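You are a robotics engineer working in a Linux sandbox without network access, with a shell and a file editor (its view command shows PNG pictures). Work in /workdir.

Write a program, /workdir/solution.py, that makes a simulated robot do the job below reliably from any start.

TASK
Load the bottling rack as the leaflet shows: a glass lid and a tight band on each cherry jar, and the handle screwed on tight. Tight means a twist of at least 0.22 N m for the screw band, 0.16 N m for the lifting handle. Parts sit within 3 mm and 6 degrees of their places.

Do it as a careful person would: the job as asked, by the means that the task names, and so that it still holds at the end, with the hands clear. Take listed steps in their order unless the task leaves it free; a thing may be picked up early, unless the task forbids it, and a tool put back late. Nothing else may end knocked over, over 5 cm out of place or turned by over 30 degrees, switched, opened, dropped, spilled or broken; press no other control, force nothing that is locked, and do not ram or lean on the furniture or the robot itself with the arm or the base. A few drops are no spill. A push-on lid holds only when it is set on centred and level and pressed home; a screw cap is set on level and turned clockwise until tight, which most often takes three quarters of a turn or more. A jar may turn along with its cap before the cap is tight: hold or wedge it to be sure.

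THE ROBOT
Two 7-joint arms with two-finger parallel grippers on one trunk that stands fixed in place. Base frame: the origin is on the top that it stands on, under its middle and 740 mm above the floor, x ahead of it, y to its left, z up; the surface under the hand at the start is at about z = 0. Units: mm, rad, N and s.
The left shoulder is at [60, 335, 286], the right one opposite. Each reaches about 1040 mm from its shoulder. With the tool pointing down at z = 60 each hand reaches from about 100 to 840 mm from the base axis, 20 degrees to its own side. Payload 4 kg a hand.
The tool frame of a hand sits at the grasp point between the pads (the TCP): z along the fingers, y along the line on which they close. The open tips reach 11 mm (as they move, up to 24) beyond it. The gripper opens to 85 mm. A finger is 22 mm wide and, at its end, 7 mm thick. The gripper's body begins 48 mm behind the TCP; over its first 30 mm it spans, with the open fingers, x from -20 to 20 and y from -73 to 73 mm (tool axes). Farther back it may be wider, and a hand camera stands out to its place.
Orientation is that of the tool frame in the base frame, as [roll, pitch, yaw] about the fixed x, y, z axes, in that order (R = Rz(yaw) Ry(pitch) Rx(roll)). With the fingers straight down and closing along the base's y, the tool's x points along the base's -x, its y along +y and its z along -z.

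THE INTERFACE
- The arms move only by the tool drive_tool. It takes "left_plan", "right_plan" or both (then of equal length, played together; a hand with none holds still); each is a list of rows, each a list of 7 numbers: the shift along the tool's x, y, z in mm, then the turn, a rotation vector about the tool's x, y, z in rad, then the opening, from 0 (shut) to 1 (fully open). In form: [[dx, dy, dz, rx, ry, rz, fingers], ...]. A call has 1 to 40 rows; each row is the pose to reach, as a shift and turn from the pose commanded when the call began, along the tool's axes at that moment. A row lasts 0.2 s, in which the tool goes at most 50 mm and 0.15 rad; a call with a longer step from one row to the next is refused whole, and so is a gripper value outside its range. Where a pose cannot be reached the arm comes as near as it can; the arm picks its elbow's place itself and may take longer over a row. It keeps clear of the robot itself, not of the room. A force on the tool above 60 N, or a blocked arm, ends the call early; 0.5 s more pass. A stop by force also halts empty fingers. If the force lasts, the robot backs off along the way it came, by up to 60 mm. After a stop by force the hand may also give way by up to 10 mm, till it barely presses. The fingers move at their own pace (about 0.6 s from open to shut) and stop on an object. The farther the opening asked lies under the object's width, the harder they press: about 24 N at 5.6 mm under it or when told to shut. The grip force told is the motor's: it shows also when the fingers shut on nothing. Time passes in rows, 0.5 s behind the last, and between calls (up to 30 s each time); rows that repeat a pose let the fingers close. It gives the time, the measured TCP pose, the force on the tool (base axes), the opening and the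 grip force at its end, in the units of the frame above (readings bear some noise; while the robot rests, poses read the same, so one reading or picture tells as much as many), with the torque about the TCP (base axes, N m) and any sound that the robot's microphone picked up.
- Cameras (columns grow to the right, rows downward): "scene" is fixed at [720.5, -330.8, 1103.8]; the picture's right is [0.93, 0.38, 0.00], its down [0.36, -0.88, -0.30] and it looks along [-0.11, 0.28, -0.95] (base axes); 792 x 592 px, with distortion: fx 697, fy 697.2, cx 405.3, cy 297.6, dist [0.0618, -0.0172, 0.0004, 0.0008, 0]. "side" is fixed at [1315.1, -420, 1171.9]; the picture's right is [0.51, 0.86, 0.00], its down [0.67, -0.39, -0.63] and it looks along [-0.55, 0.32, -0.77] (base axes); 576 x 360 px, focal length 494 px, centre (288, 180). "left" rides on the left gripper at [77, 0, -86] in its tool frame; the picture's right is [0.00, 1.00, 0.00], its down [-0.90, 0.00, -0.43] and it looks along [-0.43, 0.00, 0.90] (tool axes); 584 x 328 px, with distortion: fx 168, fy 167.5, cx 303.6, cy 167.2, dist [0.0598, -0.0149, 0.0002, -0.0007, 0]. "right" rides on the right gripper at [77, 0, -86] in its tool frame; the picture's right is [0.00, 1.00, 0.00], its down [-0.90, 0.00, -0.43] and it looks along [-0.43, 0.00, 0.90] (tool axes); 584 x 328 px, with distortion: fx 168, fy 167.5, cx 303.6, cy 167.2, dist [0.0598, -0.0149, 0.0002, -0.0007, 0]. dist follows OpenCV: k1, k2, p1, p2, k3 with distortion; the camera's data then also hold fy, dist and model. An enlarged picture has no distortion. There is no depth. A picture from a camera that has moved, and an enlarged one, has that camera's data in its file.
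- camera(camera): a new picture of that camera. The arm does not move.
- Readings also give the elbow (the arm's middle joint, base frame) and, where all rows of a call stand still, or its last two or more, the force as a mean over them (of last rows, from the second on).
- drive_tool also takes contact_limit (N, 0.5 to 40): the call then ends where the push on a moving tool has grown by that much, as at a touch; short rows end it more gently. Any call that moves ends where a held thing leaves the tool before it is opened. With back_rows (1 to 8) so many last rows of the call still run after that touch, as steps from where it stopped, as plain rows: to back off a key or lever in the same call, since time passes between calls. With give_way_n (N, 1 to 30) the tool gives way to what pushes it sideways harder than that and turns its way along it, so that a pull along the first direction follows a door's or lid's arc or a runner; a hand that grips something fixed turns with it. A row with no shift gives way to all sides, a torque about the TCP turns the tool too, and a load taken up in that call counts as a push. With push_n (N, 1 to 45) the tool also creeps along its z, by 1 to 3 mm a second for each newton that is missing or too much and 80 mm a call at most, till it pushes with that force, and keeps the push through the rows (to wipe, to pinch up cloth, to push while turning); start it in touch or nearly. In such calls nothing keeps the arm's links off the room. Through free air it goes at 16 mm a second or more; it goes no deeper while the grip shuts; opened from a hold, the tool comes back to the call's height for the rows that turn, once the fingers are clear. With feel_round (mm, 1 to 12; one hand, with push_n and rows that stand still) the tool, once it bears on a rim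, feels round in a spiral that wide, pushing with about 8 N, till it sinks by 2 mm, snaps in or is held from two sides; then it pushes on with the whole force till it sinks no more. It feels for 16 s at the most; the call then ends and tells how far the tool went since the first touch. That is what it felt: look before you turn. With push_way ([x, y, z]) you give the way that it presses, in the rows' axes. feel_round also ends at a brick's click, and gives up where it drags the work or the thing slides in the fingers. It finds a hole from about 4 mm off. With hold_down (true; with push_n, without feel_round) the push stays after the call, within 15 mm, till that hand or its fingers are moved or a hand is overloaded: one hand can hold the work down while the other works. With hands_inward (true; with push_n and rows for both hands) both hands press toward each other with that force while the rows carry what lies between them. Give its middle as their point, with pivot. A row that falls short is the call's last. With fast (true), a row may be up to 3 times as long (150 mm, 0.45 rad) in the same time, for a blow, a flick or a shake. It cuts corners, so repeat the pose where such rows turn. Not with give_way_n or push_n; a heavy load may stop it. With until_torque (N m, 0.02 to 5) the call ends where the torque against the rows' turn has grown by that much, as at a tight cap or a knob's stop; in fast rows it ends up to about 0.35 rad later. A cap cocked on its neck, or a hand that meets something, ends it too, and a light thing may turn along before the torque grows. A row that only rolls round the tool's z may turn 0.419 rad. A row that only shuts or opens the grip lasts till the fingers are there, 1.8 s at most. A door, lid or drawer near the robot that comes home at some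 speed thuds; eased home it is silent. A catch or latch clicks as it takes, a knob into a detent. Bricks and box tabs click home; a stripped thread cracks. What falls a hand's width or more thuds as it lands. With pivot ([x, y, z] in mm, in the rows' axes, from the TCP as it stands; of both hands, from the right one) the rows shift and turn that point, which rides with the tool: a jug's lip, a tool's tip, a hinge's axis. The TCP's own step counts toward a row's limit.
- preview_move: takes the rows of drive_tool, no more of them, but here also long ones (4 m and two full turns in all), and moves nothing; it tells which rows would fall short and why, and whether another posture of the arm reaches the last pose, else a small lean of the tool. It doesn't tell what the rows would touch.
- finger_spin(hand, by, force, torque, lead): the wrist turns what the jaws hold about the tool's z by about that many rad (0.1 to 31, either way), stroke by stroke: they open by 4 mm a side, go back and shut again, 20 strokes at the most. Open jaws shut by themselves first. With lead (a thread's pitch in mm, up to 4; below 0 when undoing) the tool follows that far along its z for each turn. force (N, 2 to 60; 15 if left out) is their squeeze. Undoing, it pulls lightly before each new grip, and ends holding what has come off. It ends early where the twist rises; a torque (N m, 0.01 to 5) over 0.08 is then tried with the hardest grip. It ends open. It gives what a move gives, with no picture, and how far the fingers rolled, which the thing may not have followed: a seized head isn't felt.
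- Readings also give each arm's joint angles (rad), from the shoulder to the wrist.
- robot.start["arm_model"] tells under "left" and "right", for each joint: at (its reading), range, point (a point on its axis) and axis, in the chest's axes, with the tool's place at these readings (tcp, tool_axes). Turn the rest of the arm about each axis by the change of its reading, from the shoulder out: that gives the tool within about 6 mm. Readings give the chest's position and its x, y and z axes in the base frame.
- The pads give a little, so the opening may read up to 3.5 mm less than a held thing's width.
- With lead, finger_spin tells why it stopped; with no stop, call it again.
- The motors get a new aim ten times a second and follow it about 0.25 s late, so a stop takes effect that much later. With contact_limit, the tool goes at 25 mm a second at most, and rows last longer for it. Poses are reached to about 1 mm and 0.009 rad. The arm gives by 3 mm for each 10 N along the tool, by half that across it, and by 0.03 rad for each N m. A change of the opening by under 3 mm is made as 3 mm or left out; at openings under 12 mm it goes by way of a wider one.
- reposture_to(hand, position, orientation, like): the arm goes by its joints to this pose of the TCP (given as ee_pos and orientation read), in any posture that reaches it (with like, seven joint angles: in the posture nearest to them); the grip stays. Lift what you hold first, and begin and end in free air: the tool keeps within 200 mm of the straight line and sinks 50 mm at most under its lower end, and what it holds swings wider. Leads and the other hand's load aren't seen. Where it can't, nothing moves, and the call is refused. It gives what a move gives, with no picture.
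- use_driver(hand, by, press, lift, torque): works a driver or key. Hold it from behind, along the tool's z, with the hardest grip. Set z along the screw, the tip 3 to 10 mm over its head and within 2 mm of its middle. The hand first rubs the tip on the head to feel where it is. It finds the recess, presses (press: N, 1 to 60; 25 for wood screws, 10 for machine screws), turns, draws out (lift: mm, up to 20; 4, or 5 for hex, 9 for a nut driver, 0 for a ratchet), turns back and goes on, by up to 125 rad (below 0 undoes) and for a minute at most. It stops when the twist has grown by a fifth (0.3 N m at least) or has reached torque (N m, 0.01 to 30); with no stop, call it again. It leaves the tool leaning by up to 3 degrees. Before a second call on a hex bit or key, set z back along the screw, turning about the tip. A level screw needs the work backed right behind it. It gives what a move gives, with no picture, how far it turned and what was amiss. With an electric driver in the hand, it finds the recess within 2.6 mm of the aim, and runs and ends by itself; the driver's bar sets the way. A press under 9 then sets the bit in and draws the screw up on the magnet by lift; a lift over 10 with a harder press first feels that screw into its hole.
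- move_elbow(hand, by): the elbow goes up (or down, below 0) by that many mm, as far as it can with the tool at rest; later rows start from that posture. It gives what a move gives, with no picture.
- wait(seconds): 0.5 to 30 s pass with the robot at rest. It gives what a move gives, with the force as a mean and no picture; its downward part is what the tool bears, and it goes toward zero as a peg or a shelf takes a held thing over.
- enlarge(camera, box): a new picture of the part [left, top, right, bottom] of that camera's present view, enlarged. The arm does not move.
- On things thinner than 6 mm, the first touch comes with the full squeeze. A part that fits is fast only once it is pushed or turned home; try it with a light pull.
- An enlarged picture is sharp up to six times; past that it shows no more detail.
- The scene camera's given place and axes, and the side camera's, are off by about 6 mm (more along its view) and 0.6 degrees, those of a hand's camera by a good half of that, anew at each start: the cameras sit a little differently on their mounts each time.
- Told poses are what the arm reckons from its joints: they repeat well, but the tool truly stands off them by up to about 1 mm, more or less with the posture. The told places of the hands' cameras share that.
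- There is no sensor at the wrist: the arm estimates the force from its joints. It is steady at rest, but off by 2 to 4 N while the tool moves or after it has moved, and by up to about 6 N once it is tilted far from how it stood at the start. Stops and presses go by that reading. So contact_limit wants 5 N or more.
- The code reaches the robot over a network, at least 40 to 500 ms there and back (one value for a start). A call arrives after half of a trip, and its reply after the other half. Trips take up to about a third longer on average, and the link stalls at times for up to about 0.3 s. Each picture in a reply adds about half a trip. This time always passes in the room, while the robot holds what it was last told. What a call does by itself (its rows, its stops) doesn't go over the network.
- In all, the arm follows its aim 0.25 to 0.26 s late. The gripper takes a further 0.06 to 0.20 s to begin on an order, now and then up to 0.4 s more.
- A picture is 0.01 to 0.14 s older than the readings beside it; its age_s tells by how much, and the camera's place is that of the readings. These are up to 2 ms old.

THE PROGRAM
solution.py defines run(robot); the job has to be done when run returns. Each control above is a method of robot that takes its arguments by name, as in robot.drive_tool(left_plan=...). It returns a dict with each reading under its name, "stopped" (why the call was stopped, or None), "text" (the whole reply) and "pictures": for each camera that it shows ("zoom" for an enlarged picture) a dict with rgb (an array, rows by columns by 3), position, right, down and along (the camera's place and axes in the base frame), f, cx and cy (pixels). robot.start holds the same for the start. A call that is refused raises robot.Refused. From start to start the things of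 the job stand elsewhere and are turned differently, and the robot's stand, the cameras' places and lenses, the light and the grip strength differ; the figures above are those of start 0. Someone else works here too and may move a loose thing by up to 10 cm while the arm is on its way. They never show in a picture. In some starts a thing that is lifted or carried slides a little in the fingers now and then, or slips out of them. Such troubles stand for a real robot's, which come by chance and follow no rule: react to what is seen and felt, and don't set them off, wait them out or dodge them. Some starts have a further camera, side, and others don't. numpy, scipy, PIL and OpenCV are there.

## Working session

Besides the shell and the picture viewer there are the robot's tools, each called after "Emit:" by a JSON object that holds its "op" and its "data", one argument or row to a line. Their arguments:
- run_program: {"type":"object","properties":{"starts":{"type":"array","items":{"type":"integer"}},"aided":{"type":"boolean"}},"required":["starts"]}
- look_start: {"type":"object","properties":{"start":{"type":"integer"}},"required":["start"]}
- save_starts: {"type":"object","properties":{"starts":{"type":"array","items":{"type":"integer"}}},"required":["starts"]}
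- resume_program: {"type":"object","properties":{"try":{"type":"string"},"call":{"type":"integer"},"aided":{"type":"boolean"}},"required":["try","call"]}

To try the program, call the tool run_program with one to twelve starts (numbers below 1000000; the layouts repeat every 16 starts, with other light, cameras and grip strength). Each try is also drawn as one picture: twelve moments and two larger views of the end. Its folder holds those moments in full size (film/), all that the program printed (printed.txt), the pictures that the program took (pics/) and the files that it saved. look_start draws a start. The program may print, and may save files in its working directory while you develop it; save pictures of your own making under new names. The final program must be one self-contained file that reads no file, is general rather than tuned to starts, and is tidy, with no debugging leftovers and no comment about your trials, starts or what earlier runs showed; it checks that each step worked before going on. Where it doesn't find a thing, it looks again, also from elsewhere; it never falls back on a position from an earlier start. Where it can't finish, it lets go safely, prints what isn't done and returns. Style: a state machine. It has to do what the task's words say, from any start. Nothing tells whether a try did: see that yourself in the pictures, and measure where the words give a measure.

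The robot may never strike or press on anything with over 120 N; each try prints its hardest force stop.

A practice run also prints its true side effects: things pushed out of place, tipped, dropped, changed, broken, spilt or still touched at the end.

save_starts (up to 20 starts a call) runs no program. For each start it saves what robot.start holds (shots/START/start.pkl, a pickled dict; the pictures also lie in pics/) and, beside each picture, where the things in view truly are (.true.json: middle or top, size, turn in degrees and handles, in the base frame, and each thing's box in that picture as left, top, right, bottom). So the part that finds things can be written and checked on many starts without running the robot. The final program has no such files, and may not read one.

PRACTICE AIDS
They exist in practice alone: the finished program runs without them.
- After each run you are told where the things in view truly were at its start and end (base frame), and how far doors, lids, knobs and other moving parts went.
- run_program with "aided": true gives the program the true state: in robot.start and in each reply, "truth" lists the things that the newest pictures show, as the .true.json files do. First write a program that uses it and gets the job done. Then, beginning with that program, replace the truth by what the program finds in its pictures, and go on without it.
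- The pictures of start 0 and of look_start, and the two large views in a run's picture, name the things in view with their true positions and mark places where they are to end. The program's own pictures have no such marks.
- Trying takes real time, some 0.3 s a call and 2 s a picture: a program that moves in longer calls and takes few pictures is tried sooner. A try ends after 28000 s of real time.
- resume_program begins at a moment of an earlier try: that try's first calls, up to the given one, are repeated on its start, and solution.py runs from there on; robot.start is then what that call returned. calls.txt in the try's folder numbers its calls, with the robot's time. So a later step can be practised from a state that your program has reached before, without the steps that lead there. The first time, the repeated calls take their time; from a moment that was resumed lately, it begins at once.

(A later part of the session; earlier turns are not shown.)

```bash
cd /workdir && cat src/b_vision.py
```

```text
# ------------------------------------------------------------------------------- pictures
#
# Pixels are complex numbers, column + i row. An edge in a picture is a complex number too,
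# whose angle is twice the edge's direction and whose size is its strength.

WORKSPACE = np.array([(-150, -750), (1250, 750)])


def sampled(image, pixels):
    if np.iscomplexobj(image):
        pairs = image.view(np.float32).reshape(*image.shape, 2)
        return sampled(pairs, pixels).view(np.complex64)[..., 0]
    places = np.ascontiguousarray(np.atleast_2d(pixels), np.complex64)
    return cv2.remap(image, places.view(np.float32).reshape(*places.shape, 2), None,
                     cv2.INTER_LINEAR, borderMode=cv2.BORDER_CONSTANT)


def blurred(image, sigma):
    if np.iscomplexobj(image):
        return blurred(image.real, sigma) + 1j * blurred(image.imag, sigma)
    return cv2.GaussianBlur(image, (0, 0), sigma)


def edge_field(rgb):
    """The edges of a picture; 1 is about the weakest that stands out from the grain."""
    tone = np.log(blurred(rgb, 0.9) + 25)
    doubled = ((cv2.Scharr(tone, -1, 0, 1) - 1j * cv2.Scharr(tone, -1, 1, 0)) ** 2).sum(axis=2)
    strength = np.sqrt(np.abs(doubled)) + 1e-6
    grain = np.median(strength[(rgb[..., 0] > 0) | ~rgb.any()])
    return doubled / strength / np.clip(3 * grain, 0.35, 0.9)


def widened(edges, sigma):
    """The edges, thinned to lines of like strength and then spread over some pixels."""
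    strength = np.abs(edges)
    rows, columns = np.indices(strength.shape, np.float32)
    here, across = columns + 1j * rows, 1j * np.sqrt(edges / (strength + 1e-6))
    crest = strength >= np.maximum(sampled(strength, here + across),
                                   sampled(strength, here - across))
    lines = edges * crest * strength / (1 + strength ** 2)
    return (blurred(lines, sigma) * sigma * TAU ** 0.5).astype(np.complex64)


def planes(points, margin=0.0):
    """The convex solid of the points, as the planes that bound it."""
    return np.unique(ConvexHull(points).equations.round(4), axis=0) - (0, 0, 0, margin)


def hidden(points, eye, solids):
    """Which points have one of the solids between them and the eye."""
    covered = np.zeros(len(points), bool)
    for solid in solids:
        far, near = points @ solid[:, :3].T + solid[:, 3], solid[:, :3] @ eye + solid[:, 3]
        share = far / np.where(far == near, 1e-9, far - near)
        enter = np.where(far > 0, np.where(near >= 0, 2, share), 0).max(axis=1)
        covered |= enter < np.where((near > 0) & (far <= 0), share, 1).min(axis=1)
    return covered


@dataclass(eq=False)
class Mount:
    """A camera's pose on what carries it."""
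    pose: np.ndarray = field(default_factory=shift)


@dataclass(eq=False)
class Picture:
    """A picture without distortion; screens are the solids that may block its view."""
    rgb: np.ndarray
    carrier: np.ndarray
    mount: Mount
    focal: float
    centre: complex
    screens: list = field(default_factory=list)
    spreads: dict = field(default_factory=dict, init=False)

    @classmethod
    def of(cls, data, carrier, mount, screens):
        return cls(data["rgb"].astype(np.float32) + 1, carrier, mount, data["f"],
                   complex(data["cx"] - 0.5, data["cy"] - 0.5), screens)

    @classmethod
    def levelled(cls, tiles, cell):
        """Tiles from one place as a picture that looks straight down, at cell mm to the pixel.

        What no tile shows is black."""
        eye, (near, right), (far, left) = tiles[0].eye, *WORKSPACE
        size = int((far - near) / cell), int((left - right) / cell)
        whole = cls(np.zeros((*size[::-1], 3), np.float32), shift(*eye) @ FLIP, Mount(),
                    eye[2] / cell, complex(eye[0] - near, left - eye[1]) / cell, tiles[0].screens)
        total = np.zeros(size[::-1], np.float32)
        for tile in tiles:
            warp = whole.projection @ inv(tile.projection)
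            inward = cv2.distanceTransform(tile.filled.astype(np.uint8), cv2.DIST_L1, 3)
            weight = cv2.warpPerspective(np.minimum(inward, 60) * tile.focal ** 3, warp, size)
            whole.rgb += cv2.warpPerspective(tile.rgb, warp, size) * weight[..., None]
            total += weight
        whole.rgb /= np.maximum(total, 1)[..., None]
        return whole

    @property
    def pose(self):
        return self.carrier @ self.mount.pose

    @property
    def eye(self):
        return self.pose[:3, 3]

    @property
    def projection(self):
        """The matrix that takes directions to pixels."""
        return np.array([[self.focal, 0, self.centre.real], [0, self.focal, self.centre.imag],
                         [0, 0, 1]]) @ self.pose[:3, :3].T

    @cached_property
    def filled(self):
        """1 where the picture has content, away from its borders."""
        return cv2.erode((self.rgb[..., 0] > 0).astype(np.float32), np.ones((9, 9)), borderValue=0)

    @cached_property
    def edges(self):
        return edge_field(self.rgb) * self.filled

    def spread(self, sigma):
        sigma = 1.4 ** max(round(np.log(sigma) / np.log(1.4)), 0)
        if sigma not in self.spreads:
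            self.spreads[sigma] = widened(self.edges, sigma)
        return self.spreads[sigma]

    def scale(self, points):
        """Pixels to the mm at points."""
        return self.focal / np.maximum(carried(inv(self.pose), points)[..., 2], 1)

    def pixels(self, points):
        local = carried(inv(self.pose), points)
        return self.centre + self.focal * (local[..., 0] + 1j * local[..., 1]) / np.maximum(
            local[..., 2], 1)

    def lines(self, ends):
        """The pixels and directions of short lines (n, 2, 3)."""
        a, b = self.pixels(ends).T
        return (a + b) / 2, (b - a) / (np.abs(b - a) + 1e-9)

    def shows(self, points):
        """Which points lie in the picture and behind no screen."""
        inside = sampled(self.filled, self.pixels(points))[0] > 0.5
        return inside & ~hidden(points, self.eye, self.screens)

    def point(self, pixel, height):
        """The point at a height that a pixel shows."""
        ray = np.stack([pixel.real, pixel.imag, np.ones(np.shape(pixel))], -1)
        ray = ray @ inv(self.projection).T
        return self.eye + ray * (height - self.eye[2]) / ray[..., 2:]

    def blanked(self):
        """A levelled picture with black where screens hide the table."""
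        rows, columns = np.indices(self.rgb.shape[:2])[:, 2::4, 2::4]
        points = self.point((columns + 1j * rows).ravel(), BOARD.height)
        clear = ~hidden(points, self.eye, self.screens).reshape(rows.shape)
        clear = cv2.resize(clear.astype(np.float32), self.rgb.shape[1::-1]) > 0.5
        return replace(self, rgb=self.rgb * clear[..., None])

    def reduced(self, factor):
        """The picture with pixels so many times as large."""
        rows, columns = np.array(self.rgb.shape[:2]) // factor
        rgb, filled = (cv2.resize(image[:rows * factor, :columns * factor], (columns, rows),
                                  interpolation=cv2.INTER_AREA) for image in (self.rgb, self.filled))
        return replace(self, rgb=rgb * (filled[..., None] > 0.5), focal=self.focal / factor,
                       centre=(self.centre + 0.5 + 0.5j) / factor - 0.5 - 0.5j)

    def round_about(self, point, radius):
        """The part of the picture round a point."""
        pixel, half = self.pixels(point), radius * self.scale(point)
        rows, columns = self.rgb.shape[:2]
        left = int(np.clip(pixel.real - half, 0, columns - 16))
        top = int(np.clip(pixel.imag - half, 0, rows - 16))
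        part = self.rgb[top:max(int(pixel.imag + half), top + 16),
                        left:max(int(pixel.real + half), left + 16)]
        return replace(self, rgb=part, centre=self.centre - complex(left, top))

    def behind(self, things):
        """The picture with things for further screens."""
        picture = copy(self)
        picture.screens = self.screens + bodies(things)
        return picture

    def nearest_edges(self, pixels, ways, reach):
        """For lines: how far to the side the likeliest edge runs, and how clear that is."""
        offsets = np.arange(-int(2 * reach) - 2, int(2 * reach) + 3)
        cuts = sampled(self.edges, pixels[:, None] + 1j * ways[:, None] * offsets)
        cuts = cuts * np.conj(ways[:, None]) ** 2
        cuts = np.maximum(cuts.real - np.abs(cuts.imag), 0)
        before, middle, after = cuts[:, :-2], cuts[:, 1:-1], cuts[:, 2:]
        crest = (middle > before) & (middle >= after)
        bend = 2 * middle - before - after + 1e-9
        places = offsets[1:-1] + crest * (after - before) / (2 * bend)
        clearness = crest * middle ** 2 / (1 + middle ** 2) * np.exp(-0.5 * (places / reach) ** 2)
        best = np.arange(len(pixels)), clearness.argmax(axis=1)
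        return places[best], clearness[best]


# ------------------------------------------------------------------------------- looks of things
#
# An edge of a thing is a closed row of vertices in its frame; the eye is given in that frame.
# For fitting, edges are cut into lines: an array (n, 2, 3) of the ends of 1 mm dashes.

def dashes(vertices, spacing):
    sides = np.roll(vertices, -1, axis=0) - vertices
    lengths = norm(sides, axis=1) + 1e-9
    run = np.cumsum(lengths)
    count = int(run[-1] / spacing) + 1
    places = (np.arange(count) + 0.5) * run[-1] / count
    k = np.searchsorted(run, places)
    ways = sides[k] / lengths[k, None]
    middles = vertices[k] + ways * (places - run[k] + lengths[k])[:, None]
    return np.stack([middles - ways / 2, middles + ways / 2], axis=1)


def circle(radius, z):
    return ring(radius, z, 60)


def hexagon(flats, z):
    return ring(flats / 3 ** 0.5, z, 6)


def rectangle(half, z, radius=0.01):
    rim = ring(radius, z, 40, TAU / 80)
    return rim + np.sign(rim) * (half[0] - radius, half[1] - radius, 0)


def lathed(*profile):
    """Points on a body of revolution, from pairs of radius and height."""
    return np.concatenate([ring(radius, z, 24) for radius, z in profile])


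def contour(points, eye):
    """The outline of the convex body of the points."""
    rays = points - eye
    axes = np.linalg.svd(rays.mean(axis=0)[None])[2]
    flat = (rays @ axes[1:].T / (rays @ axes[:1].T)).astype(np.float32)
    return points[cv2.convexHull(flat, returnPoints=False)[:, 0]]


def facing(lines, eye, sense=1):
    """The part of an anticlockwise edge whose outer (or inner) wall faces the eye."""
    way, toward = lines[:, 1] - lines[:, 0], eye - lines[:, 0]
    return lines[sense * (toward[:, 0] * way[:, 1] - toward[:, 1] * way[:, 0]) > 0]


CHERRY = lathed(*[(7.3 * np.cos(angle), 7.3 * np.sin(angle)) for angle in np.arange(-1.2, 1.6, 0.3)])
CHERRIES = ring(8.65, 56, 3)
GLASS = np.r_[hexagon(50, 0), hexagon(50, 51.7)]
SYRUP = np.r_[hexagon(44.2, 6.3), hexagon(44.2, 50), hexagon(36.5, 56.7)]
SKIRT = np.r_[circle(25.6, 0), circle(25.6, 21)]
BAR = carried(shift(z=111) @ turn(y=np.pi / 2), lathed(
    (6.5, -34), (8.3, -33.2), (9, -31.5), (9, 31.5), (8.3, 33.2), (6.5, 34)))
STEM = lathed((4, 20), (4, 104))
SOCKET = lathed((8.3, 0), (8.3, 16))
PLATE = rectangle((80, 80), 7, 18.5)
PAGE = np.array([(side * LEAFLET_HALF[0], -LEAFLET_HALF[1], 0) + up * LEAFLET_SLOPE
                 for side, up in ((-1, 0), (1, 0), (1, 1), (-1, 1))])
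STAND = np.r_[PAGE, corners(*np.outer(LEAFLET_HALF, (-1, 1)), (0,))]


@lru_cache(None)
def body(kind):
    """The convex solids of a thing that hide what lies behind them."""
    shapes = {JAR: [GLASS, lathed((21, 50), (21, 72))], LID: [lathed((21, 7), (21, 14))],
              BAND: [SKIRT[::3]], HANDLE: [BAR[::2], STEM[::3], SOCKET[::2]], LEAFLET: [STAND],
              RACK: [np.r_[hexagon(56, 8), hexagon(56, 22)] + (*pocket, 0) for pocket in POCKETS]}
    return [planes(shape, -0.3) for shape in shapes.get(kind, [])]


def bodies(things):
    return [solid @ inv(thing.pose) for thing in things for solid in body(thing.kind)]


def glass_lines(eye, cut):
    return [cut(circle(21.5, 72)), cut(circle(17.5, 71)), facing(cut(circle(21.8, 59.3)), eye),
            facing(cut(hexagon(50, 51.7)), eye), facing(cut(hexagon(44.2, 50)), eye),
            cut(contour(GLASS, eye)), cut(contour(SYRUP, eye))]


def jar_lines(eye, cut):
    return glass_lines(eye, cut) + [cut(contour(CHERRY + centre, eye)) for centre in CHERRIES]


def lid_lines(eye, cut):
    return [cut(circle(21.25, 14)), cut(circle(16.45, 8.3)), cut(circle(21.5, 9.4)),
            facing(cut(circle(21.5, 7.5)), eye)]


def band_lines(eye, cut):
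    near, hole = (21, 16.7) if eye[2] > 0 else (0, 23)
    return [cut(contour(SKIRT, eye)), cut(circle(hole, near)), facing(cut(circle(25.6, near)), eye)]


def handle_lines(eye, cut):
    bar, stem, socket = (cut(contour(points, eye)) for points in (BAR, STEM, SOCKET))
    return [lines[~hidden(lines[:, 0], eye, body(HANDLE))] for lines in (bar, stem, socket)]


def rack_lines(eye, cut):
    walls, hollows = [cut(PLATE), cut(circle(9.5, 11))], []
    for pocket in POCKETS:
        there = eye - (*pocket, 0)
        walls += [facing(cut(hexagon(57.1, z)), there) + (*pocket, 0) for z in (7, 22.6)]
        hollows += [cut(hexagon(54.2, 22.6)) + (*pocket, 0),
                    facing(cut(hexagon(51.6, 7)), there, -1) + (*pocket, 0)]
    walls = np.concatenate(walls)
    return [walls[~hidden(walls[:, 0], eye, body(RACK))], *hollows]


LINES = {JAR: jar_lines, LID: lid_lines, BAND: band_lines, HANDLE: handle_lines, RACK: rack_lines,
         BOARD: lambda eye, cut: [cut(rectangle(BOARD_HALF, BOARD.height))],
         LEAFLET: lambda eye, cut: [cut(PAGE)]}
SPACING = {JAR: 2.4, LID: 1.7, BAND: 1.6, HANDLE: 1.4, RACK: 3.5, BOARD: 8, LEAFLET: 6}


def lines_of(thing, eye, spacing):
    """The lines that an eye sees of a thing and its load, all in the thing's frame.

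    Jars that belong to a load may be turned by a sixth, so their cherries are left out."""
    parts = [Thing(thing.kind, shift()), *(thing.load or ())]
    found = []
    for part in parts:
        drawing = glass_lines if part.kind is JAR and thing.load is not None else LINES[part.kind]
        edges = drawing(carried(inv(part.pose), eye), lambda edge: dashes(edge, spacing))
        lines = carried(part.pose, np.concatenate(edges))
        others = bodies(other for other in parts if other is not part)
        found.append(lines[~hidden(lines[:, 0], eye, others)])
    return np.concatenate(found)


# ------------------------------------------------------------------------------- fitting

def sectors(pixels, count):
    """The indices of the pixels, in so many groups by their bearing from their middle."""
    return np.array_split(np.argsort(np.angle((pixels - pixels.mean()) * np.exp(0.3j))), count)


class Sighting:
    """The lines of a thing that a picture should show, in the thing's frame.

    Lines that lie within the blur (in pixels) of each other share their weight."""

    def __init__(self, picture, thing, blur=1.0, sparse=1.0):
        self.picture, self.thing = picture, thing
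        eye, spacing = carried(inv(thing.pose), picture.eye), SPACING[thing.kind] * sparse
        lines = lines_of(thing, eye, spacing)
        self.lines = lines[picture.shows(carried(thing.pose, lines[:, 0]))]
        pixels, ways = (values.astype(np.complex64) for values in picture.lines(self.ends))
        gaps = (pixels - pixels[:, None]) * np.conj(ways[:, None])
        stride = np.float32(spacing * picture.scale(self.ends[:, :1]))
        overlap = (np.maximum(1 - np.abs(gaps.real) / stride, 0)
                   * np.maximum(1 - np.abs(gaps.imag) / np.float32(3 * blur), 0)
                   * np.maximum((ways ** 2 * np.conj(ways[:, None]) ** 2).real, 0))
        self.weights = sparse / np.maximum(overlap.sum(axis=1), 1)

    @property
    def ends(self):
        return carried(self.thing.pose, self.lines)

    def misfit(self, reach):
        """For each line: how far off its edge runs, how clear that is, and how the offset
        changes with a shift of the line."""
        picture, ends = self.picture, self.ends
        pixels, ways = picture.lines(ends)
        offsets, clearness = picture.nearest_edges(pixels, ways, reach)
        normals, rays = 1j * ways, (pixels - picture.centre) / picture.focal
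        slopes = np.c_[normals.real, normals.imag, -(normals * np.conj(rays)).real]
        return offsets, clearness, slopes @ picture.pose[:3, :3].T * picture.scale(ends[:, :1])

    def evidence(self, clearness):
        """About 1 where a whole thing stands out clearly."""
        return clearness @ self.weights / np.sqrt(200 * max(self.weights.sum(), 60))

    def match(self):
        return self.evidence(self.misfit(1.0)[1]) if len(self.lines) else 0.0

    def closure(self):
        """How clear the lines are on their weaker sides; about 0 for a chance likeness."""
        if len(self.lines) < 24:
            return 0.0
        clearness = self.misfit(1.0)[1]
        sides = sectors(self.picture.lines(self.ends)[0], 8)
        return np.mean(sorted(clearness[side].mean() for side in sides)[:3])


@dataclass
class Freedom:
    """How far a fit may shift and turn a thing or a mount, in a frame that rides with it."""
    target: object
    spread: tuple
    frame: np.ndarray = field(default_factory=shift)


def adjust(sightings, freedoms, reach):
    """Move things and cameras till the things' lines lie on edges within so many pixels."""
    starts = [freedom.target.pose for freedom in freedoms]
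    spread = np.concatenate([freedom.spread for freedom in freedoms])
    moved = np.zeros(len(spread))
    for reach in np.r_[np.geomspace(max(reach, 1.5), 1, 8), 1, 1]:
        matrix, pull = np.eye(len(spread)), -moved
        for sighting in (sighting for sighting in sightings if len(sighting.lines)):
            offsets, clearness, slopes = sighting.misfit(reach)
            points = sighting.ends[:, 0]
            columns = []
            for freedom in freedoms:
                own = freedom.target is sighting.thing
                sign = own - (freedom.target is sighting.picture.mount)
                frame = (sighting.thing if own else sighting.picture).pose @ freedom.frame
                columns += [sign * slopes @ frame[:3, :3],
                            sign * np.cross(points - frame[:3, 3], slopes) @ frame[:3, :3]]
            jacobian = np.hstack(columns) * spread
            weights = 0.5 * sighting.weights * clearness / (reach ** 2 + offsets ** 2)
            matrix = matrix + jacobian.T * weights @ jacobian
            pull = pull + jacobian.T * weights @ offsets
        moved = moved + np.linalg.solve(matrix, pull)
        for freedom, start, move in zip(freedoms, starts, (moved * spread).reshape(-1, 6)):
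            freedom.target.pose = (start @ freedom.frame @ shift(*move[:3]) @ turn(*move[3:])
                                   @ inv(freedom.frame))


def fitted(picture, guess, spread, frame, reach):
    """The match and the pose of a thing, fitted from a guess that is off by up to reach mm."""
    thing = copy(guess)
    for pixels in (reach * picture.scale(thing.pose[:3, 3]), 1.5):
        sighting = Sighting(picture, thing)
        adjust([sighting], [Freedom(thing, spread, frame)], pixels)
    return sighting.match(), thing.pose


def slid_over(picture, guess, shifts, blur):
    """The score and the pose of the shift that lays a thing best on the picture's edges."""
    sigma = max(blur * picture.scale(guess.pose[:3, 3]), 1)
    sighting = Sighting(picture, guess, sigma, sparse=2)
    if len(sighting.lines) < 12:
        return 0.0, guess.pose
    ends = sighting.ends
    edges = sampled(picture.spread(sigma), picture.pixels(ends.mean(axis=1) + shifts[:, None]))
    scores = sighting.evidence((edges * np.conj(picture.lines(ends)[1]) ** 2).real)
    return scores.max(), shift(*shifts[scores.argmax()]) @ guess.pose


def peaks(scores, count, distance):
    """The rows and columns of the highest peaks that lie a distance apart."""
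    tops = (scores > 0) & (scores == cv2.dilate(scores, np.ones((2 * distance + 1,) * 2)))
    return sorted(map(tuple, np.argwhere(tops)), key=lambda top: -scores[top])[:count]


def correlation(edges, offsets, ways):
    """For each pixel: how well the edges agree with lines at offsets from it."""
    half = int(np.abs(offsets).max()) + 1
    kernel, cells = np.zeros((2 * half + 1,) * 2, np.complex64), np.rint(offsets) + half * (1 + 1j)
    np.add.at(kernel, (cells.imag.astype(int), cells.real.astype(int)), ways ** 2 / len(ways))
    return sum(cv2.filter2D(part(edges), -1, part(kernel), borderType=cv2.BORDER_CONSTANT)
               for part in (np.real, np.imag))


def likenesses(picture, kind, poses, count, sides=1):
    """Poses where a levelled picture looks most like a thing does from straight above.

    The thing's lines count in so many groups, which should all agree with the picture."""
    edges, maps = picture.spread(1.4), []
    eye = UP * (picture.eye[2] - BOARD.height)
    for pose in poses:
        lines = carried(pose, lines_of(Thing(kind, pose), carried(inv(pose), eye), 1.5))
        pixels, ways = picture.lines(lines + picture.eye - eye)
        maps.append(sum(
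            np.sqrt(np.maximum(correlation(edges, pixels[side] - picture.centre, ways[side]), 0))
            for side in sectors(pixels, sides)))
    height, best = BOARD.height + lines[..., 2].mean(), np.argmax(maps, axis=0)
    return [shift(*picture.point(complex(*top[::-1]), height)[:2]) @ poses[best[top]]
            for top in peaks(np.max(maps, axis=0), count, 6)]


def greyness(rgb):
    """A picture that is bright on the board and dark on the table, the mat and the floor."""
    ratio = rgb[..., 2] / (rgb[..., 1] + 1)
    return np.dstack([255 * np.minimum(ratio, 1) ** 2] * 3)


def redness(rgb):
    """About 1 on cherries and their syrup, 0 on wood, brass and tiles."""
    red, green, blue = np.moveaxis(rgb, -1, 0)
    return np.clip(((red - 2 * green + blue) / (red + 20) - 0.3) / 0.2, 0, 1)


def print_density(rgb):
    """About 1 where dark print stands on pale paper."""
    paper = cv2.morphologyEx(blurred(rgb, 0.7), cv2.MORPH_CLOSE, np.ones((13, 13)))
    pale = np.clip((paper.min(axis=2) / (paper.max(axis=2) + 1) - 0.62) / 0.15, 0, 1)
    ink = (rgb.sum(axis=2) < 0.7 * paper.sum(axis=2)) & (rgb[..., 0] > 0)
    return pale * np.minimum(blurred(ink * pale, 9) / 0.08, 1)
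```

```bash
cd /workdir && cat src/b_find.py src/b_eyes.py
```

```text
# ------------------------------------------------------------------------------- finding things

PROPPED = {JAR: (0.17, 0.35), LID: (0.2, 0.4, 0.6), BAND: (0.2, 0.4)}
FALLEN = {JAR: (1.25, np.pi / 2), LID: (np.pi,), BAND: (np.pi / 2, np.pi), HANDLE: (np.pi / 2,)}
LEVEL = (6, 6, 0.01, 0.0001, 0.0001, 0.2)   # the freedom of a thing that lies flat
LOOSE = (4, 4, 0.5, 0.1, 0.1, 0.2)          # and of one that may lean
SURE = {JAR: 0.6, LID: 0.35, BAND: 0.9, HANDLE: 0.62, RACK: 1.0, BOARD: 0.5, LEAFLET: 0.45}


def middle(kind, pose):
    return carried(pose, (0, 0, kind.height / 2))


def extent(thing):
    """The radius of the view that a thing needs."""
    return max(thing.kind.radius, thing.kind.height / 2) + (75 if thing.load else 25)


def level_frame(kind, pose):
    """Level axes through a thing's middle, in its own frame."""
    return inv(pose) @ shift(*middle(kind, pose))


def lies_square(pose):
    return abs(wrapped(tilt(pose), np.pi / 2)) < 0.01


def grid(reach, step):
    """Level shifts within a square."""
    row = step * np.arange(-(reach // step), reach // step + 1)
    return corners(row, row, (0,))


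@lru_cache(None)
def underside(kind):
    """Points on which a thing may rest."""
    return {JAR: np.r_[GLASS, hexagon(25, 0), ring(21.5, 72)], HANDLE: np.r_[BAR, SOCKET],
            LID: lathed((8, 0), (16.5, 0), (21.5, 6), (21.5, 14)), BAND: SKIRT,
            RACK: corners((-70, 70), (-70, 70), (0,))}[kind]


@lru_cache(None)
def stances(kind, fallen=False):
    """The poses in which a thing may lie on level ground, with its middle over the origin."""
    if fallen:
        poses = [turn(z=way) @ turn(x=angle) @ turn(z=roll) for angle in FALLEN.get(kind, ())
                 for way in np.arange(0, TAU * np.sin(angle).round() + 0.01, 0.27)
                 for roll in ((0, TAU / 6) if kind is JAR else (0,))]
    else:
        rolls = {JAR: np.arange(-4, 4) * TAU / 24, HANDLE: np.arange(-9, 9) * TAU / 36,
                 RACK: np.arange(-4, 5) * 0.06}.get(kind, (0,))
        leans = [np.zeros(3)] + [way for angle in PROPPED.get(kind, ())
                                 for way in ring(angle, 0, int(30 * angle) + 1)]
        poses = [turn(*way) @ turn(z=roll) for way in leans for roll in rolls]
    return [shift(*-middle(kind, pose)[:2], -carried(pose, underside(kind))[:, 2].min()) @ pose
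            for pose in poses]


def best_of(findings, count=None):
    """The best of pairs of a score and a pose, or a list of so many best ones."""
    ranked = sorted(findings, key=lambda finding: -finding[0])
    return ranked[:count] if count else ranked[0] if ranked else (0.0, None)


def find_leaflet(picture):
    """The leaflet is the largest patch of print in a levelled picture."""
    front, guesses = np.cross(PAGE[1] - PAGE[0], LEAFLET_SLOPE), []
    for row, column in peaks(blurred(print_density(picture.rgb), 40), 1, 10):
        spot = picture.point(complex(column, row), LEAFLET.height / 2)
        for angle in np.arange(0, TAU, 0.06):
            pose = shift(*spot[:2]) @ turn(z=angle) @ shift(y=-PAGE[:, 1].mean())
            if (carried(inv(pose), picture.eye) - PAGE[0]) @ front > 0:
                guesses.append(slid_over(picture, Thing(LEAFLET, pose), grid(120, 6), 6))
    return best_of([fitted(picture, Thing(LEAFLET, pose), LEVEL, shift(), 12)
                    for _, pose in best_of(guesses, 6)])


def find_board(picture):
    """The board is less yellow than what lies round it in a levelled picture."""
    grey = replace(picture, rgb=greyness(picture.rgb))
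    small, findings = grey.reduced(2), []
    for pose in likenesses(small, BOARD, [turn(z=a) for a in np.arange(0, np.pi, 0.03)], 20):
        lines = carried(pose, dashes(rectangle(BOARD_HALF, BOARD.height), 8))
        across = 10 * np.cross(lines[:, 1] - lines[:, 0], UP)
        inner, outer = lines[:, 0] - across, lines[:, 0] + across
        shown = small.shows(inner) & small.shows(outer)
        inner, outer = (sampled(small.rgb, small.pixels(side))[0, :, 0] for side in (inner, outer))
        steps = np.clip((inner / (outer + 1) - 1) / 0.17, 0, 1)
        findings.append((steps @ shown / np.sqrt(len(lines) * max(shown.sum(), 1)), pose))
    return best_of([(score, fitted(grey, Thing(BOARD, pose), LEVEL, shift(), 8)[1])
                    for score, pose in best_of(findings, 1)])


def find_in_hand(picture, kind, tool, hold):
    """The match and pose of a held thing, which may have slid or swung between the pads."""
    pads, expected = tool @ shift(z=finger_reach(kind.width) - 8), tool @ inv(hold)
    grip = carried(inv(expected), pads[:3, 3])

    def discounted(score, pose):
        slide = carried(pose, grip) - pads[:3, 3]
        unlikely = (0.03 * norm(slide[:2]) + 0.01 * abs(slide[2]) + 0.03 * max(slide[2], 0)
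                    + 0.7 * tilt(inv(expected) @ pose))
        return score / (1 + unlikely), pose

    creeps = corners(np.arange(-3, 3.1, 0.6), (0,), (0,)) @ tool[:3, :3].T
    creeps = (creeps - np.outer(np.arange(-1.5, 14, 0.75), UP)[:, None]).reshape(-1, 3)
    slides = corners(np.arange(-9, 9.1, 0.9), (0,), np.arange(-3, 13, 1.2)) @ tool[:3, :3].T
    guesses = []
    for roll in (0, TAU / 6) if kind is JAR else (0,):
        thing = Thing(kind, expected @ turn(z=roll))
        guesses += [slid_over(picture, thing, part, 0.4) for part in np.array_split(creeps, 4)]
        guesses += [slid_over(picture, Thing(kind, pads @ turn(y=swing) @ inv(pads) @ thing.pose),
                              slides, 0.5) for swing in np.arange(-0.45, 0.46, 0.03)]
    spread = (0.7, 0.3, 0.5, 0.03 if kind is HANDLE else 0.005, 0.015, 0.01)
    return best_of([discounted(*fitted(picture, Thing(kind, pose), spread, inv(pose) @ pads, 0.6))
                    for _, pose in best_of([discounted(*guess) for guess in guesses], 6)])


class Finder:
    """Finds things that rest on the table or the board."""

    def __init__(self, world):
        self.world = world

    def doubt(self, kind, pose):
        """How much speaks against a thing resting in a pose: it sinks in, floats or would tip."""
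        world, points = self.world, carried(pose, underside(kind))
        if kind is not RACK and world.rack and world.inside_rack(points).max() > 0:
            return 0.05
        sunk = (world.ground(points, -4) - points[:, 2]).max()
        afloat = (points[:, 2] - world.ground(points, 4)).min()
        doubt = 0.02 * np.clip(max(sunk, afloat) - 1.5, 0, 10)
        if lies_square(pose):
            return doubt
        straddles = world.ground(points, 4).max() > world.ground(points, -4).min()
        return doubt + (0.03 if straddles else 0.2)

    def levels(self, point, reach, square):
        """The heights of the ground on which a thing near a point may rest."""
        inside = self.world.inside_board(point)
        if not square:
            return [0.0] if inside < 45 else [BOARD.height]
        return [0.0] * int(inside < reach - 8) + [BOARD.height] * int(inside > -reach - 8)

    def near(self, picture, guess, reach, fallen=False):
        """The score and pose of the likeliest thing of a guess's kind within reach of it."""
        kind, point = guess.kind, middle(guess.kind, guess.pose)
        picture = picture.round_about(point, extent(guess) + reach)
        at_edge = abs(self.world.inside_board(point)) < kind.radius + reach + 10
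        pixel, shifts, lying, propped = picture.pixels(point), grid(reach, 2.0), [], []
        for stance in stances(kind, fallen):
            square = lies_square(stance)
            for level in self.levels(point, reach, square) if square or fallen or at_edge else ():
                spot = picture.point(pixel, level + middle(kind, stance)[2])
                pose = upright((*spot[:2], level), heading(guess.pose)) @ stance
                score, pose = slid_over(picture, replace(guess, pose=pose), shifts, 1.2)
                (lying if square else propped).append((score - self.doubt(kind, pose) / 2, pose))
        findings = [fitted(picture, replace(guess, pose=pose), spread, level_frame(kind, pose), 2)
                    for guesses, spread in ((best_of(lying, 3), LEVEL), (best_of(lying, 1), LOOSE),
                                            (best_of(propped, 5), LOOSE))
                    for _, pose in guesses]
        match, pose = best_of([(match - self.doubt(kind, pose), pose) for match, pose in findings])
        return match + Sighting(picture, replace(guess, pose=pose)).closure(), pose

    def rack(self, picture):
        """The score and pose of the rack in a levelled picture; it keeps its front."""
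        known, findings = self.world.rack, []
        turns = [turn(z=angle) for angle in np.arange(0, np.pi, 0.12)]
        guesses = [shift(z=BOARD.height) @ pose @ turn(z=quarter) for quarter in (0, np.pi / 2)
                   for pose in likenesses(picture.reduced(6).blanked(), RACK, turns, 2)]
        for pose in guesses + ([known.pose] if known else []):
            if known and np.cos(heading(pose) - heading(known.pose)) < 0:
                pose = pose @ turn(z=np.pi)
            findings.append(self.near(picture, Thing(RACK, pose, self.world.load()), 12))
        return best_of(findings)

    def seated(self, picture, kind, place):
        """The score and pose of a part that may sit at a place of the rack."""
        world = self.world
        home = Thing(kind, world.seat(place, kind.home))
        picture = picture.round_about(middle(kind, home.pose), extent(home)).behind(
            thing for thing in world.fitted() if apart(thing.pose, home.pose) > 1)
        rolls = {JAR: (0, TAU / 6), HANDLE: np.arange(-9, 9) * TAU / 36}.get(kind, (0,))
        _, pose = best_of([slid_over(picture, Thing(kind, home.pose @ turn(z=roll)), grid(3, 1), 0.8)
                           for roll in rolls])
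        match, pose = fitted(picture, Thing(kind, pose), (2, 2, 1, 0.02, 0.02, 0.05), shift(), 1.5)
        return match + Sighting(picture, Thing(kind, pose)).closure(), pose

    def stack(self, picture, place):
        """What a picture shows at a place of the rack; in doubt, what is believed to be there."""
        world, believed = self.world, self.world.stacks[place]
        mouth = carried(world.seat(place, LID.home + 6), np.r_[ring(5, 0), ring(11, 0)])
        if picture.shows(mouth).mean() < 0.8:
            return believed

        def present(kind):
            score = self.seated(picture, kind, place)[0]
            return score > SURE[kind] + (-0.1 if kind in believed else 0.2)

        if place == STUD:
            return [HANDLE] if present(HANDLE) else []
        if present(BAND):
            return [JAR, LID, BAND]
        inside = carried(world.seat(place, JAR.home + 60), np.r_[ring(3, 0), ring(7, 0)])
        if redness(sampled(picture.rgb, picture.pixels(inside))).mean() > 0.3:
            return [JAR]
        return [JAR, LID] if present(LID) else []

    def guesses(self, picture, kind):
        """Poses in a reduced levelled picture that are worth a closer look for a kind of part."""
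        if kind is JAR:
            tops = peaks(blurred(redness(picture.rgb), 7) - 0.1, 8, 10)
            poses = [shift(*picture.point(complex(column, row), 50)[:2]) for row, column in tops]
        elif kind is HANDLE:
            poses = likenesses(picture, kind, stances(kind), 40, sides=6)
        else:
            poses = likenesses(picture, kind, [shift()], 16, sides=6)
        return [Thing(kind, shift(z=BOARD.height) @ pose) for pose in poses
                if self.world.inside_board(pose[:3, 3]) > -300
                and self.world.inside_rack(pose[:3, 3]) < -5]

    def add_parts(self, picture):
        """Add the parts that a levelled picture shows to the loose things, as far as they lack."""
        world, small = self.world, picture.reduced(3)
        for kind in (JAR, BAND, LID, HANDLE):
            if not world.missing(kind):
                continue
            view = picture.behind(world.fitted() + world.loose)
            guesses = self.guesses(replace(small, screens=view.screens).blanked(), kind)
            for score, pose in best_of([self.near(view, guess, 10) for guess in guesses], 40):
                if score > SURE[kind] and world.missing(kind) and all(
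                        norm(middle(kind, pose) - middle(other.kind, other.pose)) > 25
                        for other in world.loose):
                    world.loose.append(Thing(kind, pose))


# ------------------------------------------------------------------------------- cameras

def told_pose(data):
    axes = np.column_stack([data[axis] for axis in ("right", "down", "along")])
    return shift(*data["position"]) @ turn(*rotation_vector(axes))


class Camera:
    """The scene camera, or the one that rides on an arm."""

    def __init__(self, link, arms, arm=None):
        self.link, self.arms, self.arm = link, arms, arm
        self.name = arm.side if arm else "scene"
        self.lens = link.robot.start["pictures"][self.name]
        self.size = np.array(self.lens["rgb"].shape[1::-1])
        self.mount = Mount(inv(self.carrier) @ told_pose(self.lens))
        self.calibrated = False

    @property
    def carrier(self):
        return self.arm.pose if self.arm else shift()

    def screens(self):
        """The parts of the robot that may be in the way."""
        solids = [solid for arm in self.arms if arm is not self.arm for solid in arm.solids()]
        solids.append(np.r_[ring(50, 0, 8), ring(50, 330, 8)])
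        if self.arm:
            boxes = hand_boxes(self.arm.width)[:6]
            solids += [carried(self.arm.pose, corners(*box)) for box in boxes]
        return [planes(solid, 1.0) for solid in solids]

    def enlarged(self, centre, share):
        """A picture of a share of the view round a pixel."""
        half = self.size * np.clip(share, 1 / 6, 1) / 2
        centre = np.clip(centre, half, self.size - half)
        box = np.rint(np.r_[centre - half, centre + half]).astype(int).tolist()
        data = self.link.call("enlarge", camera=self.name, box=box)["pictures"]["zoom"]
        return Picture.of(data, self.carrier, self.mount, self.screens())

    def close_up(self, point, radius):
        """A picture of what lies within a radius of a point."""
        local = carried(inv(self.carrier @ self.mount.pose), point)
        ray, lens = local[:2] / max(local[2], 1), self.lens
        bend = np.polyval([*lens.get("dist", (0, 0))[1::-1], 1], min(ray @ ray, 2.5))
        return self.enlarged(lens["f"] * bend * ray + (lens["cx"], lens["cy"]),
                             2 * radius * lens["f"] / max(local[2], 1) / self.size[1])

    def overview(self):
        """A sharp, levelled picture of the whole view."""
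        return Picture.levelled([self.enlarged(self.size * spot, 0.38)
                                 for spot in itertools.product((0, 0.5, 1), repeat=2)], 2 / 3)


class Eyes:
    """Takes pictures and keeps the belief about the world up to date."""

    def __init__(self, link, arms, world):
        self.world, self.finder = world, Finder(world)
        self.scene = Camera(link, arms)
        self.cameras = {arm: Camera(link, arms, arm) for arm in arms}
        self.overview = None
        self.rack_seen = False

    @property
    def sees_all(self):
        world = self.world
        return self.rack_seen and world.leaflet and not any(map(world.missing, PARTS))

    def survey(self):
        """Forget the loose things and find them anew with the scene camera."""
        self.overview = self.scene.overview()
        self.world.loose, self.rack_seen = [], False
        self.read(self.overview)

    def search(self, arm):
        """Look for what is lacking with a hand's camera."""
        self.read(self.cameras[arm].overview())

    def read(self, picture):
        """Find in a levelled picture whatever is not known yet."""
        world, finder = self.world, self.finder

        def sure(kind, score, pose):
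            return Thing(kind, pose) if score > SURE[kind] else None

        if not world.leaflet:
            world.leaflet = sure(LEAFLET, *find_leaflet(picture.reduced(3).blanked()))
        picture = picture.behind([world.leaflet] if world.leaflet else [])
        if not world.board:
            world.board = sure(BOARD, *find_board(picture.reduced(3).blanked()))
        if world.board and not self.rack_seen:
            rack = sure(RACK, *finder.rack(picture))
            if rack:
                world.rack, self.rack_seen = rack, True
                for place in range(len(PLACES)):
                    world.stacks[place] = finder.stack(picture, place)
        if self.rack_seen:
            finder.add_parts(picture)

    def view(self, arm, point, radius, without=None):
        """A close-up with the things round about for screens, but for one."""
        things = [thing for thing in self.world.things() if thing is not without]
        return self.cameras[arm].close_up(point, radius).behind(
            thing for thing in things if apart(thing.pose, shift(*point)) < thing.kind.radius + 150)

    def calibrate(self, arm, views):
        """Fit the hand's camera and the rack to pictures from several views of the rack."""
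        world, camera = self.world, self.cameras[arm]
        pictures = [camera.close_up(middle(RACK, world.rack.pose), 120).behind(world.loose)
                    for _ in views]
        if len(pictures) < 2:
            raise Setback(f"the {arm.side} arm gets no good views of the rack")
        rack, mount = Thing(RACK, world.rack.pose, world.load()), camera.mount.pose
        rack.pose = self.finder.near(pictures[len(pictures) // 2], rack, 22)[1]
        leaning = not world.is_flat(rack.pose)
        for reach in (12, 3, 2):
            rack.pose = world.settled(rack.pose, leaning)
            sightings = [Sighting(picture, rack) for picture in pictures]
            adjust(sightings, [Freedom(camera.mount, (4, 4, 5, 0.01, 0.01, 0.01)), Freedom(
                rack, (10, 10, 0.01, 0.05, 0.05, 0.1) if leaning else LEVEL)], reach)
        if min(sighting.match() for sighting in sightings) < 0.7:
            camera.mount.pose = mount
            raise Setback(f"the {arm.side} hand's camera doesn't find the rack")
        camera.calibrated = True
        if not self.scene.calibrated:
            self.align_scene(rack)
        world.rack.pose = rack.pose

    def align_scene(self, rack):
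        """Correct the scene camera by where the rack truly is, and read its overview again."""
        world, picture = self.world, self.overview
        told, offset = picture.pose, shift(*(rack.pose - world.rack.pose)[:2, 3])
        picture.mount.pose = inv(picture.carrier) @ offset @ told
        world.board.pose = offset @ world.board.pose
        small = picture.behind(world.things()).reduced(2)
        for reach in (8, 2):
            adjust([Sighting(picture.behind(world.loose), rack),
                    Sighting(replace(small, rgb=greyness(small.rgb)), world.board)],
                   [Freedom(picture.mount, (3, 3, 10, 0.003, 0.003, 0.007)),
                    Freedom(world.board, LEVEL)], reach)
        self.scene.mount.pose = picture.pose @ inv(told) @ self.scene.mount.pose
        self.scene.calibrated = True
        for thing in world.loose + [world.leaflet] * bool(world.leaflet):
            thing.pose = offset @ thing.pose
            score, pose = (0, None) if thing is world.leaflet else self.finder.near(picture, thing, 6)
            if score > SURE[thing.kind]:
                thing.pose = pose

    def look_at(self, arm, thing, reach):
        """Correct the pose of a thing before the hand; it keeps the side that it turns to it."""
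        kind = thing.kind
        picture = self.view(arm, middle(kind, thing.pose), extent(thing) + reach / 2, without=thing)
        score, pose = self.finder.near(picture, thing, reach)
        if score < SURE[kind]:
            raise Setback(f"the {kind.name} is not where it was")
        angle = heading(thing.pose) - heading(pose)
        thing.pose = pose @ turn(z=angle - (0 if kind.round else wrapped(angle, TAU / kind.sides)))

    def look_in_hand(self, arm, kind, hold):
        """The tool's pose in the frame of the thing that it holds."""
        expected = arm.pose @ inv(hold)
        picture = self.cameras[arm].close_up(carried(expected, (0, 0, 0.55 * kind.height)),
                                             extent(Thing(kind, expected)) - 6)
        score, pose = find_in_hand(picture, kind, arm.pose, hold)
        if score < 0.25:
            raise Setback(f"the {kind.name} doesn't sit in the fingers as it should")
        angle = heading(inv(pose) @ expected)
        angle -= 0 if kind.round else wrapped(angle, TAU / kind.sides)
        return inv(pose @ turn(z=angle)) @ arm.pose

    def look_at_seat(self, arm, held, place):
        """Where the held part is to be set on: in the rack, or on the jar as it stands there."""
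        world, kind = self.world, held.kind
        picture = self.cameras[arm].close_up(world.seat(place, 0.7 * kind.seat)[:3, 3], 100)
        picture = picture.behind([held])
        rack = Thing(RACK, world.rack.pose, world.load())
        _, rack.pose = slid_over(picture, rack, grid(9, 1.5), 1.2)
        match, pose = fitted(picture, rack, (3, 3, 0.01, 0.0001, 0.0001, 0.05), shift(), 2)
        if match < 0.55:
            raise Setback("the rack is not where it was")
        world.rack.pose = pose
        if kind not in (LID, BAND):
            return world.seat(place, kind.seat)
        others = [thing for thing in world.fitted() if apart(thing.pose, world.seat(place, 0)) > 1]
        jar = Thing(JAR, world.seat(place, JAR.home), tuple(
            Thing(part, shift(z=part.home - JAR.home)) for part in world.stacks[place][1:]))
        _, pose = fitted(picture.behind(others), jar, (0.5, 0.5, 0.01, 0.0001, 0.0001, 0.02),
                         shift(), 1.5)
        return pose @ shift(z=kind.seat - JAR.home)

    def sits_right(self, arm, place):
        """Whether the part that was last fitted at a place sits there squarely."""
        kind = self.world.stacks[place][-1]
        home = self.world.seat(place, kind.home)
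        picture = self.cameras[arm].close_up(middle(kind, home), 75)
        score, pose = self.finder.seated(picture, kind, place)
        error = inv(home) @ pose
        return score > SURE[kind] + 0.1 and norm(error[:3, 3]) < 3.5 and tilt(error) < 0.1
```

```bash
cd /workdir && cat src/d_plan.py
```

```text
# ------------------------------------------------------------------------------- planning

PLAY = 12           # the fingers open this much wider than a thing
LIFT = 16           # a thing is raised this far before it travels
HOVER = 9           # and stops this far over its seat
FIRST_TURN = 0.9    # takes a screwed part into its thread


@dataclass
class Plan:
    """How one thing is taken and where it is set down."""
    arm: Arm
    thing: Thing
    hold: np.ndarray            # the tool's pose in the thing's frame
    goal: np.ndarray = None     # the thing's pose when it is set down
    place: int = None           # on the rack; None for a free spot
    cost: float = 0.0

    @property
    def kind(self):
        return self.thing.kind

    @property
    def grasp(self):
        return self.thing.pose @ self.hold

    @property
    def release(self):
        return self.goal @ self.hold

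    @property
    def hover(self):
        rise = HOVER if self.place is None else HOVER + self.kind.entry - self.kind.seat
        return self.goal @ shift(z=rise) @ self.hold

    @property
    def load(self):
        """Points on the hand and on the thing that it holds, in the tool frame."""
        return np.r_[hand_cloud(self.kind.width), carried(inv(self.hold), thing_cloud(self.kind))]


def hold_on(kind, angle, pitch=0.0):
    """The tool's pose in a thing's frame, for a heading and a lean about the line of closing."""
    tip = max(kind.tip, 4 + 11 * abs(np.sin(pitch)))
    return (turn(z=angle + (np.pi / 2 if kind is RACK else 0)) @ shift(z=tip) @ turn(y=pitch)
            @ FLIP @ shift(z=-finger_reach(kind.width)))


def drawn_back(tool, kind):
    """The pose behind a grasp from which the hand's camera has the whole thing before it."""
    return tool @ shift(z=-(kind.height - kind.tip + 45))


def headings(kind):
    return np.arange(kind.sides) * TAU / kind.sides


def spread(items, cost, count, alike):
    """The cheapest items, no two of them alike."""
    chosen = []
    for item in sorted(items, key=cost):
        if len(chosen) < count and not any(alike(item, other) for other in chosen):
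            chosen.append(item)
    return chosen


def best_spots(spots):
    return spread(spots, lambda spot: spot[0], 5, lambda a, b: apart(a[1], b[1]) < 40)


class Planner:
    """Chooses the arm, the grasp, the place and the way."""

    def __init__(self, world, arms):
        self.world, self.arms = world, arms

    def terrain(self, without=None):
        return Terrain([thing for thing in self.world.things() if thing is not without])

    def has_the_table(self, arm):
        return all(other.resting for other in self.arms if other is not arm)

    def travel(self, arm, joints, goal, terrain, load=None):
        """The way to a tool pose and the joint angles at its end, or None for both."""
        start = arm.forward(joints)[0]
        roll = arm.roll_between(joints, start, goal)
        if load is None:
            hand = np.r_[hand_cloud(FULL_OPENING), hand_cloud(55), hand_cloud(20)[::3]]
            path = terrain.route(arm, hand, start, goal, roll, gap=25, step=45)
        else:
            path = terrain.route(arm, load, start, goal, roll, gap=11, step=30)
        joints = arm.follow(joints, path)
        return (None, None) if joints is None else (path, joints)

    def hand_cost(self, arm, tool, kind, terrain):
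        """A cost for taking or leaving a thing at a tool pose."""
        back = drawn_back(tool, kind)
        strain = arm.strain(tool, back)
        if strain == np.inf:
            return strain
        between = shift(*(back[:3, 3] - tool[:3, 3]) / 3) @ tool
        cloud = np.r_[hand_cloud(kind.width), hand_cloud(kind.width + PLAY)]
        return strain + terrain.crowding(cloud, (tool, between, back))

    def grasps(self, thing, terrain, pitches):
        """Plans without a goal, one for each way to take the thing."""
        plans = []
        for arm, angle, pitch in itertools.product(self.arms, headings(thing.kind), pitches):
            plan = Plan(arm, thing, hold_on(thing.kind, angle, pitch))
            plan.cost = self.hand_cost(arm, plan.grasp, thing.kind, terrain)
            if plan.cost < np.inf:
                roll = arm.roll_between(arm.joints, arm.pose, plan.grasp)
                wound = abs(roll - arm.roll_sign * arm.joints[6])
                plan.cost += (3 * abs(pitch) + 1.5 * tilt(plan.grasp @ FLIP) + 0.4 * abs(roll)
                              + max(0, wound - 2) + (1.5 if arm.resting else 0))
                plans.append(plan)
        return spread(plans, lambda plan: plan.cost, 16, lambda a, b: a.arm is b.arm and norm(
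            rotation_vector(inv(a.hold) @ b.hold)) < 0.33)

    def with_goal(self, plan, goal, place, terrain):
        """The plan completed by a goal."""
        plan = Plan(plan.arm, plan.thing, plan.hold, goal, place, plan.cost)
        roll = wrapped(heading(plan.release) - heading(plan.grasp))
        tool = plan.release if place is None else plan.hover
        plan.cost += 0.6 * abs(roll) + self.hand_cost(plan.arm, tool, plan.kind, terrain)
        return plan

    def carry(self, plan, joints, terrain):
        """The way from a grasp to the hover over the goal, if the arm can finish from there."""
        arm = plan.arm
        lifted = shift(z=LIFT) @ arm.forward(joints)[0]
        joints = arm.follow(joints, [lifted])
        if joints is None:
            return None
        path, joints = self.travel(arm, joints, plan.hover, terrain, plan.load)
        if path is None:
            return None
        screwed = plan.kind.pitch and plan.place is not None
        last = plan.release @ turn(z=FIRST_TURN if screwed else 0)
        if arm.follow(joints, [plan.release, last, drawn_back(last, plan.kind)]) is None:
            return None
        return [lifted, *path]

    def first_feasible(self, plans, terrain):
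        """The cheapest plan that the arm can carry out from where it is."""
        surroundings = self.terrain()
        arrivals = {}
        for plan in sorted((p for p in plans if p.cost < np.inf), key=lambda p: p.cost)[:120]:
            arm, key = plan.arm, id(plan.hold)
            if key not in arrivals:
                way, joints = self.travel(arm, arm.joints, drawn_back(plan.grasp, plan.kind),
                                          surroundings)
                arrivals[key] = way, arm.follow(joints, [plan.grasp]) if way else None
            way, joints = arrivals[key]
            onward = self.carry(plan, joints, terrain) if joints is not None else None
            if onward and (not self.has_the_table(arm)
                           or arm.can_follow([*way, plan.grasp, *onward, plan.release])):
                return plan
        return None

    def fitting(self, thing, places):
        """A plan that takes a flat-lying part straight to a place on the rack."""
        if tilt(thing.pose) > FLAT:
            return None
        kind, terrain = thing.kind, self.terrain(without=thing)
        grasps = self.grasps(thing, terrain, [0.0])
        seats = {place: self.world.seat(place, kind.seat) for place in places}
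        angles = headings(kind)[::max(1, kind.sides // 8)]
        for place in sorted(places, key=lambda place: -apart(seats[place], thing.pose)):
            plan = self.first_feasible(
                [self.with_goal(grasp, seats[place] @ turn(z=angle), place, terrain)
                 for grasp in grasps for angle in angles], terrain)
            if plan:
                return plan
        return None

    def board_spots(self, border, spacing):
        grid = corners(*(np.arange(border - half, half - border + 1, spacing)
                         for half in BOARD_HALF), (BOARD.height,))
        return [upright(point) for point in carried(self.world.board.pose, grid)]

    def free_spots(self, thing, places):
        """Clear, flat spots on the board from which the part can be taken to the rack."""
        world, kind = self.world, thing.kind
        others = [other for other in world.things() if other not in (thing, world.board)]
        terrain = Terrain(others)
        seats = [world.seat(place, kind.seat) @ hold_on(kind, 0) for place in places]
        spots = []
        disc = np.concatenate([ring(radius, 5, 24) for radius in (0, 12, 24, kind.radius + 8)])
        for spot in self.board_spots(40, 15):
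            tool = spot @ hold_on(kind, 0)
            strain = min(arm.strain(tool, drawn_back(tool, kind)) + min(map(arm.strain, seats))
                         for arm in self.arms)
            cost = terrain.crowding(disc, [spot])
            if cost + strain < np.inf and apart(spot, thing.pose) > 30:
                spots.append((2 * (cost + strain) + apart(spot, thing.pose) / 60
                              + apart(spot, world.rack.pose) / 150, spot))
        return best_spots(spots)

    def rack_spots(self):
        """Clear spots on the board where the rack stands on all its feet."""
        world, rack = self.world, self.world.rack
        terrain = Terrain([thing for thing in world.things() if thing not in (rack, world.board)])
        plate = corners(*[np.linspace(-84, 84, 15)] * 2, (5,))
        spots = []
        for spot in self.board_spots(88, 10):
            spot = spot @ turn(z=heading(rack.pose))
            cost = terrain.crowding(plate, [spot])
            if cost < np.inf and world.inside_board(carried(spot, RACK_FEET)).min() > 8:
                spots.append((cost + apart(spot, rack.pose) / 30, spot))
        return best_spots(spots)

    def settings(self, grasp, spots, terrain):
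        """Plans that set a grasped thing on the spots; a lid or band may drop the last bit."""
        kind, plans = grasp.kind, []
        pitch = -rotation_vector(inv(hold_on(kind, heading(grasp.hold))) @ grasp.hold)[1]
        for (cost, spot), share in itertools.product(spots, (0, 0.5, 1)):
            rest = np.clip(-share * pitch, -0.35, 0.35)
            if share and (abs(pitch) < 0.1 or kind not in (LID, BAND)):
                continue
            for roll in (0,) if kind is RACK else (0, -0.7, 0.7):
                goal = (upright(spot[:3, 3], heading(grasp.thing.pose) + roll)
                        @ turn(z=heading(grasp.hold)) @ turn(y=rest) @ turn(z=-heading(grasp.hold)))
                low = carried(goal, thing_cloud(kind))[:, 2].min()
                plan = self.with_goal(grasp, shift(z=spot[2, 3] - low) @ goal, None, terrain)
                plan.cost += cost + 4 * abs(rest)
                plans.append(plan)
        return plans

    def staging(self, thing, places):
        """A plan that moves a thing to a spot where it lies flat and in good reach."""
        terrain = self.terrain(without=thing)
        spots = self.rack_spots() if thing.kind is RACK else self.free_spots(thing, places)
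        pitches = np.radians([0] if thing.kind is RACK else np.arange(-50, 51, 10))
        return self.first_feasible(
            [plan for grasp in self.grasps(thing, terrain, pitches)
             for plan in self.settings(grasp, spots, terrain)], terrain)
```

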